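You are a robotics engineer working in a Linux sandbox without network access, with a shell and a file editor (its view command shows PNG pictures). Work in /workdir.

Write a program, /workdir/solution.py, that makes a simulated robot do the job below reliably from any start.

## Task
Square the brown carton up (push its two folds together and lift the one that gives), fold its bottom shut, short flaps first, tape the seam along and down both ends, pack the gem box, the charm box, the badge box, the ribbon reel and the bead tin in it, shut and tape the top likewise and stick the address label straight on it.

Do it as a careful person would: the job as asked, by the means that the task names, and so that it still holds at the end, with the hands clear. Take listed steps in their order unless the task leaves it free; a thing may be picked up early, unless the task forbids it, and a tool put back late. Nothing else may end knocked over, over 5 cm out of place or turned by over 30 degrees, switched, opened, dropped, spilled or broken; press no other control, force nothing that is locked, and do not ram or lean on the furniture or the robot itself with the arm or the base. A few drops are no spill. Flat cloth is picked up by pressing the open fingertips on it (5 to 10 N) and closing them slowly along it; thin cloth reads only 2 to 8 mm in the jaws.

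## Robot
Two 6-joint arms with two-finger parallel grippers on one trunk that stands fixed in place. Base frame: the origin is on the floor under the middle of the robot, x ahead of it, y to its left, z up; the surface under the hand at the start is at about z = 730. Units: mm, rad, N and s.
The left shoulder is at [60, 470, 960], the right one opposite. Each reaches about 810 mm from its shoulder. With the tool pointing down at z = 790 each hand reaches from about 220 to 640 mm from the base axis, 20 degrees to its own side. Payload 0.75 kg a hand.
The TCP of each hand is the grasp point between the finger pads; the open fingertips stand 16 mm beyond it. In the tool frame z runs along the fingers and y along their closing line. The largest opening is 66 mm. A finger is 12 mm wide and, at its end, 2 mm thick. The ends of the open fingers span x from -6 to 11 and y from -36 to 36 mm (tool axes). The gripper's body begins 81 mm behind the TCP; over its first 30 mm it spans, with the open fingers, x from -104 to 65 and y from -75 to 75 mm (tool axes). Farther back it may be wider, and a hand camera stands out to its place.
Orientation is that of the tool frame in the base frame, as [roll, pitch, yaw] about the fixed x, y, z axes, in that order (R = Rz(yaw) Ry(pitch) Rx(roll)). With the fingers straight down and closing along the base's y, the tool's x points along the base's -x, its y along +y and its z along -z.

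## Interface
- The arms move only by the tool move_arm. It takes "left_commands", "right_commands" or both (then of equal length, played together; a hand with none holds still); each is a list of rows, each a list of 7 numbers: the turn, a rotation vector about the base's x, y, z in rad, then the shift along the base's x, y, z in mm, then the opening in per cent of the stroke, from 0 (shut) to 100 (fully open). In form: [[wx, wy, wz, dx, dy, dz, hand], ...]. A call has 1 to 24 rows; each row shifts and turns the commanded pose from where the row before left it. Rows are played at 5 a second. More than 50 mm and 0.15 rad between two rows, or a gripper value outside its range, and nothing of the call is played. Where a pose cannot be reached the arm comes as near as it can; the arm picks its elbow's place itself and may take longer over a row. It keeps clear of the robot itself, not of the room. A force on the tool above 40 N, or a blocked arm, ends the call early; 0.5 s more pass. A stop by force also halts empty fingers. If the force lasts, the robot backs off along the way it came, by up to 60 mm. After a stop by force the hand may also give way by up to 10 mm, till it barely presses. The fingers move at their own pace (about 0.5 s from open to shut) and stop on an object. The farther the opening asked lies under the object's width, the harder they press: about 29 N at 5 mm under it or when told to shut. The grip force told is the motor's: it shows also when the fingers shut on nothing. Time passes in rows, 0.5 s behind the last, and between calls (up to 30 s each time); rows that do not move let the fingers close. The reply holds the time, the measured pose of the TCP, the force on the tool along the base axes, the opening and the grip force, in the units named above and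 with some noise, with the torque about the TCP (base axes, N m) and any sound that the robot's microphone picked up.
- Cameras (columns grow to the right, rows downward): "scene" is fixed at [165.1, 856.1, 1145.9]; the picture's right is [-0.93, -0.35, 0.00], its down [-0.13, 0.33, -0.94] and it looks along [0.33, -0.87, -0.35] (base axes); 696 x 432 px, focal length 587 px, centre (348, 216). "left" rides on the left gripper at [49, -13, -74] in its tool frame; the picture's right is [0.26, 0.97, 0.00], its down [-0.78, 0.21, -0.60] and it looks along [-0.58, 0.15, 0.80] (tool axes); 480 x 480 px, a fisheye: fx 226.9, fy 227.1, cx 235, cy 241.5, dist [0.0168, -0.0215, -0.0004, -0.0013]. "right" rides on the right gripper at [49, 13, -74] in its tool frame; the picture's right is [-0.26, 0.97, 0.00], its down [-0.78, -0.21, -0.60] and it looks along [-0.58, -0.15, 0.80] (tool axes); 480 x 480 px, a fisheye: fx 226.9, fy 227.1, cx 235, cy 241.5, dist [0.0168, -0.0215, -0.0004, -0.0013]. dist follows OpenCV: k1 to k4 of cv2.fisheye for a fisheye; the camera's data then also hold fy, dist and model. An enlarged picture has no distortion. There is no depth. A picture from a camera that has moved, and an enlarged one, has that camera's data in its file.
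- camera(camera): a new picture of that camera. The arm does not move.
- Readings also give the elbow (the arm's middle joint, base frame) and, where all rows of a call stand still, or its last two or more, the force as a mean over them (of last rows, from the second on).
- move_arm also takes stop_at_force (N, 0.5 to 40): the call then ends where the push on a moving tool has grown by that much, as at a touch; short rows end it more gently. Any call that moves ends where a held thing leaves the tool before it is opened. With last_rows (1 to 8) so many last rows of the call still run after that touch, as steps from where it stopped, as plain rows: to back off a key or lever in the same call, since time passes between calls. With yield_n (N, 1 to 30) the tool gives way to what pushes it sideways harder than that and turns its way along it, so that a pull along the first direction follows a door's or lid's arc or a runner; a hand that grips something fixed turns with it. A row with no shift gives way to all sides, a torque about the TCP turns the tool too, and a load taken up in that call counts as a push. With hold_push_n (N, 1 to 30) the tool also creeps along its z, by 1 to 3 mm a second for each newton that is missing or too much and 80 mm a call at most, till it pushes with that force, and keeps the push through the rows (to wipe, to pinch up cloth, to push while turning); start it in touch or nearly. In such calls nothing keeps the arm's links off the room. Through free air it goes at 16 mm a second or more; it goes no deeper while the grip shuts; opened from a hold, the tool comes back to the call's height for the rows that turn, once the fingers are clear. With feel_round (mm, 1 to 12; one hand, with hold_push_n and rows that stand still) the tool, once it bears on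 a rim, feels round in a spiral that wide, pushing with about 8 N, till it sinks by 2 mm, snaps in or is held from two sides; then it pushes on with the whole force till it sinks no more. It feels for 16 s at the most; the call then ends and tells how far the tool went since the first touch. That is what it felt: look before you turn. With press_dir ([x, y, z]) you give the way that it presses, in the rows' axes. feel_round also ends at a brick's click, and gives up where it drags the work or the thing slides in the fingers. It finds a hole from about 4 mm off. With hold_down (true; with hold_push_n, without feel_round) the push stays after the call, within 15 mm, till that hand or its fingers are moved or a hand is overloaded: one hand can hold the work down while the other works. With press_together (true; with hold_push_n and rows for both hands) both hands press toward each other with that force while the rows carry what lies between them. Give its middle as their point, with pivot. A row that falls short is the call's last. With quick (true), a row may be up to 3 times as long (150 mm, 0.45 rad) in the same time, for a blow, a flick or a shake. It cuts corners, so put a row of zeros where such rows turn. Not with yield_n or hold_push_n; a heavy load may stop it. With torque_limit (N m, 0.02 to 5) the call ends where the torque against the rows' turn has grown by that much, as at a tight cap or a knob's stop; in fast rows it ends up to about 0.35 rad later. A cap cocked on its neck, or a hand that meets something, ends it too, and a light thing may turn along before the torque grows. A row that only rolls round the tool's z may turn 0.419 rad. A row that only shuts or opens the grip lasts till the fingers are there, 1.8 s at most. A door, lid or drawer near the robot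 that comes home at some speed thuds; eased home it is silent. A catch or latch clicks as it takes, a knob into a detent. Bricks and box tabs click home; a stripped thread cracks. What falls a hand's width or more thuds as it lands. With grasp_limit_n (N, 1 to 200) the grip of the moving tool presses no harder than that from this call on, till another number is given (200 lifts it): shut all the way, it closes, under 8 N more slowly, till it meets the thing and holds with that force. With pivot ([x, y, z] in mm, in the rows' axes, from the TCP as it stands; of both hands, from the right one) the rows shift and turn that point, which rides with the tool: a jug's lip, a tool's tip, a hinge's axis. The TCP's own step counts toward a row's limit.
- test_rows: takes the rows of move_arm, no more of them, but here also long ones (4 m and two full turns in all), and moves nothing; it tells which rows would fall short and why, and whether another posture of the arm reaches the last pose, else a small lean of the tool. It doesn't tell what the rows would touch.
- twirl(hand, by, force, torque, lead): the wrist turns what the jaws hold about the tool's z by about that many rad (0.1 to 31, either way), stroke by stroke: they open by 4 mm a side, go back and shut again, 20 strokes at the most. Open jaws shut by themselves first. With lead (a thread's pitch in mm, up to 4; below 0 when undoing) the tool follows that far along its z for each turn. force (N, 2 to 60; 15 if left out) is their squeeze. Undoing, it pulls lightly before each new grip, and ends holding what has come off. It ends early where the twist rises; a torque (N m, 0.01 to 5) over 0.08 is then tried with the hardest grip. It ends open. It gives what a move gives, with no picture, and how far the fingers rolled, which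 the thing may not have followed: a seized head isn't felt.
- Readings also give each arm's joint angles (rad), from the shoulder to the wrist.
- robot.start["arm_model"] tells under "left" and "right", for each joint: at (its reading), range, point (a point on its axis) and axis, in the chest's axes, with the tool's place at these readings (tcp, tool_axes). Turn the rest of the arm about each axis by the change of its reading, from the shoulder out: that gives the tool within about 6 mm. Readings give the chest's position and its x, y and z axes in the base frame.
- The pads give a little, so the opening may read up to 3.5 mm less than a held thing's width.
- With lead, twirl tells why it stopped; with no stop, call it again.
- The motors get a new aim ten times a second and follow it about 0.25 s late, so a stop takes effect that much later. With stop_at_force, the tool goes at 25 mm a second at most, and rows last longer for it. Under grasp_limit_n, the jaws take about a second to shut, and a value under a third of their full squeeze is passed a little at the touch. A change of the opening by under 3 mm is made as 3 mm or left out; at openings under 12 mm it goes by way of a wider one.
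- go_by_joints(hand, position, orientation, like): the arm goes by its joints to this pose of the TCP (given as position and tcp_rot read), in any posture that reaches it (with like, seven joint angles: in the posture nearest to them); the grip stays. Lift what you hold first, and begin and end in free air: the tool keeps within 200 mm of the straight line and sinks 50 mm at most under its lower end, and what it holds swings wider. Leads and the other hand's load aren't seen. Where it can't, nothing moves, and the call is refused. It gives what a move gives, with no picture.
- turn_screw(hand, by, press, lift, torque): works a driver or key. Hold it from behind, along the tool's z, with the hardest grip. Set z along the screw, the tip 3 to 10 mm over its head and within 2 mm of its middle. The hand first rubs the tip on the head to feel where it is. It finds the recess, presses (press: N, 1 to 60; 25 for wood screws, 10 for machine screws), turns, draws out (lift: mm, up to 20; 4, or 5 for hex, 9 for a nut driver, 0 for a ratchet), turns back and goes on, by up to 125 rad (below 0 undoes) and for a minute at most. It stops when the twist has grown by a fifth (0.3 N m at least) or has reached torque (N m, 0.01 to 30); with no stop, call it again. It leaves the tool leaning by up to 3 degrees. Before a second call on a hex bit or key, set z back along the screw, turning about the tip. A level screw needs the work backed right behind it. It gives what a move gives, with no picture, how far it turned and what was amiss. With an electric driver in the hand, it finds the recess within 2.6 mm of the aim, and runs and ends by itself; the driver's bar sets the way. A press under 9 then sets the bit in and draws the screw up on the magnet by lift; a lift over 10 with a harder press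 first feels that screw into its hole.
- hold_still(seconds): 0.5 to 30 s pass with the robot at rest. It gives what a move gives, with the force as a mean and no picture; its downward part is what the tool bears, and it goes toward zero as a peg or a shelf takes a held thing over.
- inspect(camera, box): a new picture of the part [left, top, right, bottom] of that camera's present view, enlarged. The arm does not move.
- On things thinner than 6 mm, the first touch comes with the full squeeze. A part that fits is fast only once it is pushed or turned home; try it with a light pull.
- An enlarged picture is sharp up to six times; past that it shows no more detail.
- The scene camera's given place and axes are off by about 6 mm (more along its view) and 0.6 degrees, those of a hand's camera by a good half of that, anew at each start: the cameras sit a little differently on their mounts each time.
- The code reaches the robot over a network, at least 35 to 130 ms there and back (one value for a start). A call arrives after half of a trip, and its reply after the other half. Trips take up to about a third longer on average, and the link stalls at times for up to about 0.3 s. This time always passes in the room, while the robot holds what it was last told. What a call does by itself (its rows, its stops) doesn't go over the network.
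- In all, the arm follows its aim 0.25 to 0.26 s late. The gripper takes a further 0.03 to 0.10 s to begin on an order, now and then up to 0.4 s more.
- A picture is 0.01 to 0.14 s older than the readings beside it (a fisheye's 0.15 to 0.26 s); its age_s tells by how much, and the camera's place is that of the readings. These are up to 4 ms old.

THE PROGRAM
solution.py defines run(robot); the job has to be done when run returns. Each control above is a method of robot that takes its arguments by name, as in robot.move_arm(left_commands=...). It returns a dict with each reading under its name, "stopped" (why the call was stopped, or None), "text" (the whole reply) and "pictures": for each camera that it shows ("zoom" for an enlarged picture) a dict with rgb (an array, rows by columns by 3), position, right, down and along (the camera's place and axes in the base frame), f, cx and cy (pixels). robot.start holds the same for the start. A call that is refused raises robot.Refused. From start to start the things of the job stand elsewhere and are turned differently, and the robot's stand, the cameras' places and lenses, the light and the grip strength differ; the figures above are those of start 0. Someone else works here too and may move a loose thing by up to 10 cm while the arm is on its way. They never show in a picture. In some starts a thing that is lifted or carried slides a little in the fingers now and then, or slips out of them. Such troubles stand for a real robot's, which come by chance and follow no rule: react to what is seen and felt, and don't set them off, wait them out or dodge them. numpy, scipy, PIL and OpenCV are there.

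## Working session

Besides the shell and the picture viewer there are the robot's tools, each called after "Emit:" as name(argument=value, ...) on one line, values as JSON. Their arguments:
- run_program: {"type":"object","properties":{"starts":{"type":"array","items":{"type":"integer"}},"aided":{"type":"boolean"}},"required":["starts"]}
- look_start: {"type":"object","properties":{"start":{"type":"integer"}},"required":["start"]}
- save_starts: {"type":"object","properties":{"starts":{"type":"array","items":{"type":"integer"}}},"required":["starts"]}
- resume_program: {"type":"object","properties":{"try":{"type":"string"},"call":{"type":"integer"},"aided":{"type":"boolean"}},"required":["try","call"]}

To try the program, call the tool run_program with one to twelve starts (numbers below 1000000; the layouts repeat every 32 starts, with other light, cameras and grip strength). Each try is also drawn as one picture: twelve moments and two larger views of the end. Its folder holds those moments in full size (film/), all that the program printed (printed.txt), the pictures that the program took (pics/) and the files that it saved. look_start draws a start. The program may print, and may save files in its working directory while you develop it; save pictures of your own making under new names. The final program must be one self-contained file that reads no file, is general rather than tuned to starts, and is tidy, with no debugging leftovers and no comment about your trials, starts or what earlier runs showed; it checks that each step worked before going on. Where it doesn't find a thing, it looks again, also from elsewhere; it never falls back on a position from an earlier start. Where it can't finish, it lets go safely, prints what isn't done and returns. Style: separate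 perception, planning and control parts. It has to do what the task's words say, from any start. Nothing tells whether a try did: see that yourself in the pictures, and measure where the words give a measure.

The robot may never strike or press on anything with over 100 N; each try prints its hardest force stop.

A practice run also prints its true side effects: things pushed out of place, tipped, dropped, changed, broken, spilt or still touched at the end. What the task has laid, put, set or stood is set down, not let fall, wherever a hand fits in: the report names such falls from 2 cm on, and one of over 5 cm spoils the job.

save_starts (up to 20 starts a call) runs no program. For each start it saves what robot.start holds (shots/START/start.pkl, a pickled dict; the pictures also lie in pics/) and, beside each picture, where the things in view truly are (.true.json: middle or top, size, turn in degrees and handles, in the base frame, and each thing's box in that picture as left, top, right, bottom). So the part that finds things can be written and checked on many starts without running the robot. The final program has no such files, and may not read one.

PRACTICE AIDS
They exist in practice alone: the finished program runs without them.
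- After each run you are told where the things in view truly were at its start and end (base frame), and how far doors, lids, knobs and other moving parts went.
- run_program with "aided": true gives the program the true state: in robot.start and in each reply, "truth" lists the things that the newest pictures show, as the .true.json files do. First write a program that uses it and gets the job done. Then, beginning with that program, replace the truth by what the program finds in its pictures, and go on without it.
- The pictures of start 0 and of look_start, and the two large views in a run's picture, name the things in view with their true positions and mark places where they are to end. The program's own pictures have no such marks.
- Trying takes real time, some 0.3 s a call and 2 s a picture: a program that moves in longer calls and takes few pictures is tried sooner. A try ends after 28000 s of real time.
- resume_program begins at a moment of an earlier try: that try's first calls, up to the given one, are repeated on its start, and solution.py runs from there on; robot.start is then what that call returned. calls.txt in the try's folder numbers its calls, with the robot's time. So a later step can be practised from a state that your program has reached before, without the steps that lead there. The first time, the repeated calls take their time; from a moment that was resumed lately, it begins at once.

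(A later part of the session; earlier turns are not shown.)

```bash
cd /workdir/dev; cat mk2.sh harness.py x1.py u2.py d3.py; cat ../last.sh
```

```text
#!/bin/bash
cd /workdir/dev; cat /workdir/src/[a-y]_*.py harness.py "$@" > /workdir/solution.py; python3 -m py_compile /workdir/solution.py


# ================================================================ DEVELOPMENT ONLY
import pickle as _pk, sys as _sys
np.set_printoptions(precision=1, suppress=True, linewidth=200)
class _Log:
    def __init__(self, robot):
        self._r = robot; self.Refused = robot.Refused; self.start = robot.start; self.n = 0; self.truth = {}; self.fresh = {}
        self._f = open('log.pkl', 'wb'); self._put('start', {}, robot.start)
    def _put(self, name, kw, r):
        d = {k: v for k, v in r.items() if k != 'pictures'}
        d['pictures'] = {c: {k: v for k, v in p.items() if k != 'rgb'} for c, p in r.get('pictures', {}).items()}
        _pk.dump((self.n, name, kw, d), self._f); self._f.flush()
        if r.get('pictures'):
            self.fresh = {t['name']: t for t in r.get('truth', [])}; self.truth.update(self.fresh)
    def __getattr__(self, name):
        f = getattr(self._r, name)
        def g(**kw):
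            r = f(**kw); self.n += 1; self._put(name, kw, r)
            if r['stopped'] or 'out of reach' in r['text']: print('   [%d] STOP' % self.n, (r['stopped'] or 'reach')[:110])
            for l in r['text'].split('\n'):
                if l.startswith('heard') and l != 'heard: rip': print('   [%d]' % self.n, l)
            return r
        return g
def _dumpviews(name, views, extra=None):
    _pk.dump(([{k: v for k, v in w.__dict__.items()} for w in views], extra), open(name + '.pkl', 'wb'))
SURVEY = (((380, 370, 1080), (470, 360), 0), ((500, 330, 1060), (590, 330), 0), ((440, 120, 1010), (400, 0), -45),
          ((380, 90, 1080), (450, 30), 0), ((540, 70, 950), (650, -50), 75), ((220, 0, 1090), (600, 150), 45),
          ((270, 100, 1070), (750, 200), 105), ((240, 180, 1030), (600, -100), 15), ((230, 470, 1120), (450, 100), -45),
          ((530, 460, 950), (500, -50), 45), ((270, 490, 990), (550, 150), 30), ((230, 450, 1050), (550, 150), 90))
def run(robot):
    robot=_Log(robot); rig=Rig(robot); rig.wait(1.0)
    solids=[ROBOT_BODY, block((200,1200),(-900,900),(0,810)), block((0,400),(-500,500),(-100,500),pose(ry(27),(600,0,730)))]
    views=[]
    def go(s,q):
        other=rig.arm['left' if s=='right' else 'right']
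        ok=rig.swing(s,route(s,rig.arm[s].aim,q,solids+hand_solids(other.at),hand_points()))
        if not ok: print('fail',s,q)
    for s in SIDE: rig.jump(s,rig.arm[s].q)
    go('left',REST)
    for s in ('right','left'):
        k=vec(1,SIDE[s],1)
        for eye,t,roll in SURVEY:
            go(s,joints_for(s,aimed(s,eye*k,(*t,750)*k,roll*SIDE[s]),REST)); views.append(rig.look(s))
        go(s,REST)
    _dumpviews('survey',views,robot.truth)
import time,json,glob,pickle,os,sys
for _f in sorted(glob.glob('/workdir/src/[a-y]_*.py')): exec(compile(open(_f).read(),_f,'exec'))
exec('\n'.join(open('/workdir/dev/util.py').read().split('\n')[2:]).replace('def ortho','def ortho0').replace('def grid','def tile'))
np.set_printoptions(precision=2,suppress=True,linewidth=200)
def loadviews(run,name='survey'):
    ds,extra=pickle.load(open(f'/workdir/runs/{run}/{name}.pkl','rb')); out=[]
    for d in ds:
        v=View.__new__(View); v.__dict__.update(d); v.tints={}; out.append(v)
    return out,extra
def calibrated(run):
    f=f'/tmp/cal_{run}.pkl'; V,T=loadviews(run)
    for s in SIDE:
        W=[v for v in V if v.side==s]
        M=pose(Rotation.from_matrix([v.on_tool[:3,:3] for v in W]).mean().as_matrix(),np.mean([v.on_tool[:3,3] for v in W],0))
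        for v in W: v.on_tool=M
    if not os.path.exists(f): pickle.dump(calibrate(V),open(f,'wb'))
    c,marks,n=pickle.load(open(f,'rb')); T['marks']=marks
    for v in V: v.T=chain(v.side,v.q+c[v.side][0])[0]@v.on_tool@c[v.side][1]
    for s in SIDE:
        W=[v for v in V if v.side==s]; w=table_white(W)
        for v in W: v.white=w
    return V,T,c
def overlay(v,parts,crop=None,s=3,step=4,base=None):
    im=cv2.resize(v.rgb if base is None else np.dstack([(np.clip(v.tint(base),0,1)*255).astype(np.uint8)]*3),None,fx=s,fy=s,interpolation=cv2.INTER_CUBIC); A=[]
    for col,so in parts.items():
        k,own,n=outline(v,so,step)
        if not len(k): continue
        px=(v.project(placed(so,k,own))+0.5)*s-0.5; A.append(px)
        for p in px: cv2.circle(im,tuple(np.round(p).astype(int).tolist()),1,(0,255,0),-1)
    if crop and A:
        A=np.vstack(A); c=((A.min(0)+A.max(0))/2).astype(int); c=np.clip(c,crop//2,480*s-crop//2); im=im[c[1]-crop//2:c[1]+crop//2,c[0]-crop//2:c[0]+crop//2]
    return im
exec(open('u2.py').read())
ims=[]
for run in sys.argv[1:]:
    V,T,c=calibrated(run); t0=time.time(); E=table_edge(V); b=board_solid(T['marks']); print(run,'E',E,T['red tape gun']['centre'][0]-201,'board',b.T[0,3]-E,b.outline[[0,2],1]-T['red tape gun']['centre'][1])
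    def rep(n,m,off=0,per=360):
        t=T[n]; print('  %-14s'%n,m.x[:2]-t['centre'][:2],'%.1f'%wrap(m.x[2]-t['yaw']-off,per),m.x[3:],m.hits,'%.2f'%m.share,'%.1fs'%(time.time()-t0))
    p=blobs(V,'brown',738,240,np.arange(E+4,E+385,6),np.arange(-400,400,6.0))[0]
    model=lambda x:{'brown':carton_solids(lying(on_table(*x[:3],TABLE+x[3]),2),2)}
    W=best_views(V,p,4); m=locate(W,model,(p[0],p[1]+75,0,0),(20,20,10,5),60,np.arange(-40,41,5.0),12,10); rep('brown carton',m,90)
    ims.append(overlay(W[0],model(m.x),s=1)[:300,90:390])
    for it in ITEMS:
        model=lambda x:it.parts(on_table(*x[:3],TABLE+x[3])); R=[]
        for p in blobs(V,it.colour,TABLE+it.height,it.width,np.arange(E,E+480,4),np.arange(40,700,4.0)):
            W=best_views(V,p,4); R.append((locate(W,model,(*p[:2],0,0),(10,10,15,5),25,[0] if it.disc else np.arange(0,180,15.0),4,5),W))
        m,W=max(R,key=lambda r:r[0].hits*r[0].share); rep(it.name,m,0,180); ims.append(overlay(W[0],model(m.x),300,step=2))
    p=blobs(V,'orange',783,100,np.arange(E,E+385,5),np.arange(-600,0,5.0))[0]
    model=lambda x:gun_parts(on_table(*x[:3],GUN_HEIGHT+x[3])); W=best_views(V,p-(60,0,0),4)
    m=locate(W,model,(p[0]-35,p[1]-7,0,0),(10,10,10,5),42,np.arange(-40,41,5.0),6); rep('red tape gun',m); ims.append(overlay(W[0],model(m.x),300,s=1))
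    model=lambda x:label_parts(on_table(*x[:3],LABEL_HEIGHT+x[3])); p=vec(E+200,m.x[1]-160,805); W=best_views(V,p,4)
    m=locate(W,model,(*p[:2],0,0),(10,10,10,5),150,np.arange(-45,46,7.5),5); rep('address label',m,90,180); ims.append(overlay(W[0],model(m.x),300,s=2))
save(tile(ims,4))
#!/bin/bash
# montage of the zoom pictures of the newest run: cols scale [pattern]
rm -f /tmp/a.png; d=$(ls -dt /workdir/runs/*/ | head -1); echo $d
python3 /workdir/mont.py $1 $2 $(ls $d/pics/*${3:-zoom}*.png | sort -V | tail -${4:-12})
```

```bash
cd /workdir/dev; cat ctl0.py act0.py act1.py act2.py; echo ------e9; cat e9.py; echo -----e14; cat e14.py
```

```text
class Rig:
    def __init__(self, robot):
        self.robot = robot
        self.r = robot.start
        self.off = {s: np.zeros(6) for s in SIDE}
        self.mount = {s: np.eye(4) for s in SIDE}
        self.cmd = {s: self.read(s) for s in SIDE}
        self.qc = {s: self.q(s) for s in SIDE}
        self.aim = {s: self.q(s) for s in SIDE}
        self.bias = {s: np.zeros(6) for s in SIDE}
        self.push = {s: np.zeros(3) for s in SIDE}
        self.way = {s: np.zeros(6) for s in SIDE}
        self.grip = {s: min(100.0, self.r[s + '_width'] / 0.66) for s in SIDE}
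        self.synced = set(); self.slip = {s: np.zeros(3) for s in SIDE}
        self.play_ = vec(4, 12, 6, 2.5, 2.5, 4.5) * 1e-3

    def read(self, s):
        return pose(Rotation.from_euler('xyz', self.r[s + '_tcp_rot']).as_matrix(), self.r[s + '_position'])

    def q(self, s):
        told = np.delete(self.r[s + '_joint angles'], 2)
        q = joints_for(s, self.read(s), told)
        return told if q is None or np.abs(q - told).max() > 0.03 else q

    def at(self, s):
        return shift(self.slip[s]) @ chain(s, self.q(s) + self.off[s])[0]

    def goal(self, s):
        return shift(self.slip[s]) @ chain(s, self.aim[s] + self.off[s])[0]

    def width(self, s):
        return self.r[s + '_width']

    def force(self, s):
        return np.array(self.r[s + '_force'])

    def send(self, Q, **opts):
        """Q: side -> list of commanded joint angles, one for each row"""
        P = {s: [self.cmd[s]] for s in Q}
        for k in range(len(next(iter(Q.values())))):
            ends = {s: chain(s, Q[s][k])[0] for s in Q}
            n = max(1, math.ceil(max(max(d / 49, a / 0.145) for d, a in (gap(P[s][-1], ends[s]) for s in Q))))
            for s in Q:
                A = P[s][-1]
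                P[s] += [blend(A, ends[s], (i + 1) / n) for i in range(n)]
        total = len(next(iter(P.values()))) - 1
        for a in range(0, total, 24):
            part = {s: P[s][a:a + 25] for s in Q}
            args = {s + '_commands': [[*map(float, rotvec(B[:3, :3] @ A[:3, :3].T)), *map(float, B[:3, 3] - A[:3, 3]), float(self.grip[s])]
                                      for A, B in zip(p, p[1:])] for s, p in part.items()}
            self.r = r = self.robot.move_arm(**args, **opts)
            if r['stopped'] or 'out of reach' in r['text']:
                print('STOP', r['stopped'], [l for l in r['text'].split('\n') if 'reach' in l])
                for s in SIDE:
                    if 'measured one' in r['text']:
                        self.cmd[s] = self.read(s)
                    elif s in Q:
                        c = [blend(A, B, t) for A, B in zip(part[s], part[s][1:]) for t in np.linspace(0, 1, 21)]
                        self.cmd[s] = min(c, key=lambda T: np.dot(gap(T, self.read(s)), (1, 30)))
                    else: continue
                    self.qc[s] = joints_for(s, self.cmd[s], self.q(s)); self.aim[s] = self.q(s)
                    self.way[s][:] = 0; self.push[s] = np.zeros(3)
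                return False
            for s in Q: self.cmd[s] = part[s][-1]
        for s in Q: self.qc[s] = Q[s][-1]
        return True

    def move(self, left=None, right=None, grip=None, step=35.0, turn=0.11, push=None, **opts):
        self.grip.update(grip or {})
        paths = {s: p if isinstance(p, list) else [p] for s, p in (('left', left), ('right', right)) if p is not None}
        dense = {s: [self.goal(s)] for s in paths}
        for k in range(len(next(iter(paths.values())))):
            n = max(max(d / step, a / turn) for d, a in (gap(dense[s][-1], paths[s][k]) for s in paths))
            n = max(1, math.ceil(n))
            for s in paths:
                A = dense[s][-1]
                dense[s] += [blend(A, paths[s][k], (i + 1) / n) for i in range(n)]
        Q = {}
        for s in paths:
            q = self.aim[s]; Q[s] = []
            f0 = self.push[s]; f1 = np.array((push or {}).get(s, (0, 0, 0)), float); self.push[s] = f1
            for i, T in enumerate(dense[s][1:]):
                f = f0 + (f1 - f0) * (i + 1) / (len(dense[s]) - 1)
                nq = joints_for(s, shift(-self.slip[s]) @ T, q + self.off[s])
                if nq is None: raise RuntimeError('out of reach %s %s' % (s, T[:3, 3]))
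                nq = nq - self.off[s]
                if (nq < LOW).any() or (nq > HIGH).any() or np.abs(nq - q).max() > 1.0: print('LIMIT', s, np.round(q, 2), np.round(nq, 2))
                self.way[s] = np.clip(self.way[s] + (nq - q) / 0.002, -1, 1)
                q = nq
                Q[s].append(q + self.bias[s] + self.way[s] * self.play_ + self.lean(s, q, f))
            self.aim[s] = q
        return self.send(Q, **opts)

    def settle(self, *sides, tol=1.0, tries=3):
        for _ in range(tries):
            Q = {}
            for s in sides:
                d, a = gap(self.at(s), self.goal(s))
                if d > tol or a > 0.012 * tol:
                    e = self.aim[s] - self.q(s)
                    self.bias[s] = self.qc[s] - self.q(s) - self.way[s] * self.play_ - self.lean(s, self.aim[s], self.push[s])
                    self.way[s] = np.where(np.abs(e) > 0.001, np.sign(e), self.way[s])
                    Q[s] = [self.aim[s] + self.bias[s] + self.way[s] * self.play_ + self.lean(s, self.aim[s], self.push[s])] * 2
            if not Q: break
            self.send(Q)

    def hand(self, **grip):
        self.grip.update(grip)
        self.send({s: [self.qc[s]] * 3 for s in grip})

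    def sync(self, s):
        q = self.q(s)
        C = shift(0, 0, 15) @ self.read(s)
        self.r = self.robot.go_by_joints(hand=s, position=[*map(float, C[:3, 3])], orientation=[*map(float, Rotation.from_matrix(C[:3, :3]).as_euler('xyz'))], like=[*map(float, np.insert(q, 2, 0))])
        self.cmd[s] = C; self.qc[s] = joints_for(s, C, q); self.aim[s] = self.q(s); self.synced.add(s)

    def jump(self, s, q):
        c = q + self.lean(s, q, np.zeros(3)); C = chain(s, c)[0]
        self.r = self.robot.go_by_joints(hand=s, position=[*map(float, C[:3, 3])], orientation=[*map(float, Rotation.from_matrix(C[:3, :3]).as_euler('xyz'))], like=[*map(float, np.insert(c, 2, 0))])
        self.cmd[s] = C; self.qc[s] = c; self.aim[s] = q; self.way[s][:] = 0

    def swing(self, s, b):
        a = self.aim[s]
        fine = [chain(s, a + (b - a) * t)[0] for t in np.linspace(0, 1, 11)]
        n = max(1, math.ceil(max(np.abs(b - a).max() / 0.2, *(10 * max(d / 44, w / 0.135) for d, w in map(gap, fine, fine[1:])))))
        self.way[s] = np.clip(self.way[s] + (b - a) / 0.002, -1, 1); self.aim[s] = b
        self.send({s: [k + self.way[s] * self.play_ + self.lean(s, k, np.zeros(3)) for k in np.linspace(a, b, n + 1)[1:]]})

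    def fly(self, s, T, then=()):
        if s not in self.synced: self.sync(s)
        q0 = self.aim[s]
        q, least = best_posture(s, [shift(-self.slip[s]) @ A for A in (T, *then)], q0 + self.off[s])
        if least < 0.05: print('TIGHT', s, least, q)
        q = q - self.off[s]
        self.bias[s] = np.zeros(6); self.push[s] = np.zeros(3)
        if q0[4] * q[4] < 0:
            a, b = (q0 + q) / 2, (q0 + q) / 2
            a[4], b[4] = 0.3 * np.sign(q0[4]), 0.3 * np.sign(q[4])
            self.swing(s, a); self.jump(s, b)
        self.swing(s, q)
        if np.abs(self.q(s) - q).max() > 0.3: raise RuntimeError('other posture %s %s' % (q, self.q(s)))
        return self.r

    def lean(self, s, q, f):
        T, pts, ax = chain(s, q)
        tau = np.einsum('ij,ij->i', ax, np.cross((T[:3, 3] - pts) / 1000, f))
        w = (pts[3] - pts[1]) / 1000; e = (pts[3] - pts[2]) / 1000; h = (T[:3, 3] - pts[3]) / 1000
        u = np.cross(ax[1], UP)
        sag = vec(0, -0.040 * (w + 0.3 * h) @ u, -0.030 * (e + 0.3 * h) @ u, 0, 0, 0)
        return tau / vec(60, 300, 250, 40, 50, 10) + sag

    def rows(self, s, poses):
        P = [self.goal(s)] + poses
        return [[*map(float, rotvec(B[:3, :3] @ A[:3, :3].T)), *map(float, B[:3, 3] - A[:3, 3]), float(self.grip[s])] for A, B in zip(P, P[1:])]

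    def adopt(self, s, push=(0, 0, 0)):
        """Take the measured pose as the aim, where the commanded pose is not known."""
        self.aim[s] = self.q(s); self.push[s] = np.array(push, float); self.way[s] = np.zeros(6)
        self.qc[s] = self.aim[s] + self.bias[s] + self.lean(s, self.aim[s], self.push[s]); self.cmd[s] = chain(s, self.qc[s])[0]

    def raw(self, left=None, right=None, **opts):
        args = {s + '_commands': [[*map(float, (r if len(r) == 6 else (0, 0, 0, *r))), float(self.grip[s])] for r in R] for s, R in (('left', left), ('right', right)) if R is not None}
        self.r = self.robot.move_arm(**args, **opts)
        extra = [l for l in self.r['text'].split('\n') if not l.startswith(('left_', 'right_', 't:', 'chest')) and 'joints allow' not in l]
        if extra: print('   >', extra)
        return self.r

def clamp(side, d0, d1, squeeze, lean=38):
    """hand pose in the carton's frame; d0, d1: the way down before and after the turn"""
    s=SIDE[side]; mid=unit(d0+d1)
    z=sn(lean)*mid+cs(lean)*vec(0,-s,0); y=np.cross(z,mid)
    spot=-(d0+d1)*vec(14,0,30)+vec(0,s*(113.5-squeeze),0)
    return tipat(frame(z,y),spot,(-4,0,16))
def turn(g,K0,K1,ext):
    d0,d1=np.round(-K0[2,:3]),np.round(-K1[2,:3])
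    corners=np.array([(x,0,z) for x in ext for z in (-78.5,78.5)])
    path=[]
    for t in np.linspace(0,1,15):
        K=blend(K0,K1,t); K[2,3]+=730-apply(K,corners)[:,2].min()+12*min(1,7*t,7*(1-t)); path.append(K)
    H=lambda K,q:[K@clamp(s,d0,d1,q) for s in SIDE]
    for s,pre in zip(SIDE,H(K0,-35)):
        g.fly(s,shift(0,0,110)@pre,then=[pre]+[K@clamp(s,d0,d1,0) for K in path])
    g.move(*H(K0,-35),grip={'left':70,'right':70}); g.move(*H(K0,11),step=12); _st(g,'clamp')
    g.move(*map(list,zip(*[H(K,11) for K in path[1:]])),step=15); _st(g,'turned')
    g.move(*H(path[-1],-35),step=12); g.move(*[shift(0,0,110)@A for A in H(path[-1],-45)])

def clamp(side, d0, d1, squeeze, lean=38):
    """hand pose in the carton's frame; d0, d1: the way down before and after the turn"""
    s=SIDE[side]; mid=unit(d0+d1)
    z=sn(lean)*mid+cs(lean)*vec(0,-s,0); y=np.cross(z,mid)
    spot=-(d0+d1)*vec(14,0,30)+vec(0,s*(113.5-squeeze),0)
    return tipat(frame(z,y),spot,(-4,0,16))
def turn(g,K0,K1,ext):
    d0,d1=np.round(-K0[2,:3]),np.round(-K1[2,:3])
    corners=np.array([(x,0,z) for x in ext for z in (-78.5,78.5)])
    path=[]
    for t in np.linspace(0,1,15):
        K=blend(K0,K1,t); K[2,3]+=730-apply(K,corners)[:,2].min()+12*min(1,7*t,7*(1-t)); path.append(K)
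    H=lambda K,q:[K@clamp(s,d0,d1,q) for s in SIDE]
    for s,pre in zip(SIDE,H(K0,-35)):
        g.fly(s,shift(0,0,110)@pre,then=[pre]+[K@clamp(s,d0,d1,0) for K in path])
    g.move(*H(K0,-35),grip={'left':70,'right':70}); g.move(*H(K0,11),step=12); _st(g,'clamp')
    for a,b in ((1,2),(2,3),(3,5),(5,8),(8,11),(11,15)):
        g.move(*map(list,zip(*[H(K,11) for K in path[a:b]])),step=15); _st(g,'turn%d'%b); _truth(g)
        if b in (3,8): _zoom(g,(460,0,850),220)
    g.move(*H(path[-1],-35),step=12); g.move(*[shift(0,0,110)@A for A in H(path[-1],-45)])

def tumble(K0,K1,ext,clear=15,n=13):
    corners=np.array([(x,y,z) for x in ext for y in (-114,114) for z in (-78.5,78.5)])
    path=[]
    for t in np.linspace(0,1,n):
        K=blend(K0,K1,t); K[2,3]+=730-apply(K,corners)[:,2].min()+clear; path.append(K)
    return [K0]+path+[K1]
def flapgrip(al,sg,y=40): return pose(frame((cs(al),-sn(al),0),(0,0,sg)),(-103,y,76.5))
def _S(T,sign=1):
    """standing frame: x along the seam toward the left end, z up, origin on the table"""
    c=T['brown carton']; yaw=c['yaw']; p=np.array(c['centre'])
    t=vec(cs(yaw),sn(yaw),0); t*=np.sign(t@vec(-0.6,0.8,0)); h=vec(t[1],-t[0],0)
    return pose(rz(heading(t)),(*(p+sign*h*76.5)[:2],730))
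def _fl(g,tag,cams=('scene',)):
    T={}
    for cam in cams: T.update(_truth(g,cam,show=False))
    c=T.get('brown carton',{})
    print(tag,'[%d]'%g.robot.n,c.get('centre'),c.get('yaw'),c.get('tilt'),' '.join('%s=%.0f'%(''.join(w[0] for w in n.split()[2:]).upper(),t['now']) for n,t in sorted(T.items()) if 'now' in t))
    return T
RL=frame((-sn(45),0,-cs(45)),(0,-1,0))
def longpose(S,side,b,r=55,out=0,up=0,top=167,x=15):
    s=-SIDE[side]; R=frame((0,-sn(35),-cs(35)),(1,0,0)) if s>0 else RL
    return S@tipat(R,(x if s>0 else x-20*cs(b),s*(76.5+out-r*sn(b)+3.5*cs(b)),top+up+r*cs(b)+3.5*sn(b)),(1.5,0,16))
def shortpose(S,side,inward,up,top=163):
    s=SIDE[side]; R=frame((0,s*sn(20),-cs(20)),(-s,0,0))
    return S@tipat(R,(s*(111.75-inward),s*26,top+up),(1.5,0,16))
def _mid(T):
    a,b=(np.array(T['brown carton '+n]['centre']) for n in ('left wall','right wall'))
    return pose(rz(heading(a-b)),(*((a+b)/2)[:2],730))
def clampgrip(side,out=0,al=40,y=40,z=10):
    s=SIDE[side]; d=vec(0,0.707,0.707); n=vec(s,0,0)
    zt=-(n*cs(al)+d*sn(al)); xt=n*sn(al)-d*cs(al)
    return tipat(np.column_stack([xt,np.cross(zt,xt),zt]),(s*(113.5+out),y,z),(-4,0,16))
def own(s,t=30,hd=None):
    """fingers down, leaning from the arm's own side"""
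    hd=-SIDE[s]*65 if hd is None else hd
    return rz(hd)@frame((sn(t),0,-cs(t)),(0,1,0))
def drag(g,S0,S1,spots={'left':(70,-20),'right':(-70,20)},f=6):
    P=lambda S,s,h: tipat(own(s),apply(S,(*spots[s],h)),(-4,0,16))
    for s in SIDE: g.fly(s,P(S0,s,60))
    g.move(*[P(S0,s,15) for s in SIDE],grip={'left':0,'right':0}); g.move(*[P(S0,s,0) for s in SIDE],step=6)
    F={s:(0,0,-f) for s in SIDE}
    g.move(*[P(S0,s,-1) for s in SIDE],push=F)
    g.move(*[[P(blend(S0,S1,t),s,-1) for t in np.linspace(0,1,9)[1:]] for s in SIDE],push=F,step=10)
    g.move(*[P(S1,s,0) for s in SIDE]); g.move(*[P(S1,s,60) for s in SIDE])
------e9
def run(robot):
    g=_start(robot)
    C=_carton(_truth(g))
    PL=lambda C,z: C@tipat(frame((0,-sn(30),-cs(30)),(-1,0,0)),(0,60,z),(-4,0,16))
    PR=lambda C,z: C@tipat(frame((0,sn(30),-cs(30)),(1,0,0)),(0,-170,z),(-4,0,16))
    g.fly('left',PL(C,130)); g.fly('right',PR(C,130))
    g.move(PL(C,30),PR(C,30),grip={'left':0,'right':0})
    g.move(PL(C,5),PR(C,8),step=8); print([apply(g.at(s),(-4,0,16)) for s in SIDE])
    for D in (pose(rz(10),(485,40,730)),pose(rz(0),(485,30,730))):
        g.move(PL(D,5),PR(D,8),step=12,turn=0.05); _st(g,'drag'); C=_carton(_truth(g))
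    g.move(PL(D,120),PR(D,60)); C=_carton(_truth(g))
    L=lambda x,z,t=43: C@tipat(frame((sn(t),0,-cs(t)),(1,0,0)),(x,-10,z),(1.5,0,16))
    R=lambda y,z,t=25: C@tipat(frame((0,sn(t),-cs(t)),(1,0,0)),(-60,y,z),(7,0,16))
    g.fly('left',L(-125,100)); g.move([R(-275,60)] and None,[R(-275,60),R(-275,20)],grip={'right':60})
    g.move(L(-125,20),R(-275,6)); g.move(L(-116.5,15)); g.settle('left','right')
    g.move(L(-116.5,2),step=5); print('dz',apply(g.at('left'),(1.5,0,16))[2]-730)
    g.move(L(-116.5,-2),push={'left':(0,0,-12)}); _st(g,'ledge','left'); print('dz',apply(g.at('left'),(1.5,0,16))[2]-730)
    def arc(a):
        d=np.interp(a,(2,40,75,100),(2,4,4,8)); lead=np.interp(a,(30,70,100),(9,4,0))
        return (-114-(150-d)*cs(a)+lead,2+(150-d)*sn(a),np.interp(a,(90,130),(25,40)))
    g.move(right=R(*arc(2)),step=4)
    g.move(right=[R(*arc(a)) for a in np.linspace(2,132,34)[1:]]); _st(g,'arc'); T=_truth(g)
    if _wall(T)<100: return
    for hold in (0.5,5,20):
        g.robot.hold_still(seconds=hold); print('bent',_wall(_truth(g,show=False)))
        g.move(right=[R(*arc(b)) for b in np.linspace(132,58,12)],step=15); w=_wall(_truth(g,show=False)); print('rest',w)
        if w>87: break
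        g.move(right=[R(*arc(b)) for b in np.linspace(58,132,12)],step=15)
    else: g.move(right=[R(*arc(b)) for b in np.linspace(132,58,12)],step=15)
    g.move(L(-135,70),shift(0,-60,60)@g.goal('right'))
    _zoom(g,(460,0,780),200); _truth(g)
    _keep(g,'squared')
-----e14
def run(robot):
    g=_start(robot); _load(g,'029_start1','squared'); g.slip['right']=vec(0,6,5.7)
    T=_truth(g); K0=_carton(T)@shift(0,0,78.5)
    H=flapgrip(25,1)
    g.move(right=shift(-30,-130,80)@g.goal('right'))
    g.move(shift(-25,0,50)@g.goal('left'))
    g.move([K0@H@shift(0,0,-50)],grip={'left':60}); g.move(K0@H,step=15); g.hand(left=0); _st(g,'grip','left')
    P=tumble(K0,pose(rz(55)@ry(90),(430,-60,851)),(-121,121))
    g.move([K@H for K in P[1:-1]],step=20); _fl(g,'air'); _zoom(g,(440,-30,860),200)
    g.move(shift(0,0,-3)@P[-1]@H,step=6); _fl(g,'down'); g.hand(left=60); g.move(shift(0,0,90)@g.goal('left'))
    T=_fl(g,'stood',('left','scene')); _zoom(g,(440,-30,860),200); print(_S(T))
    _keep(g,'stood')
```

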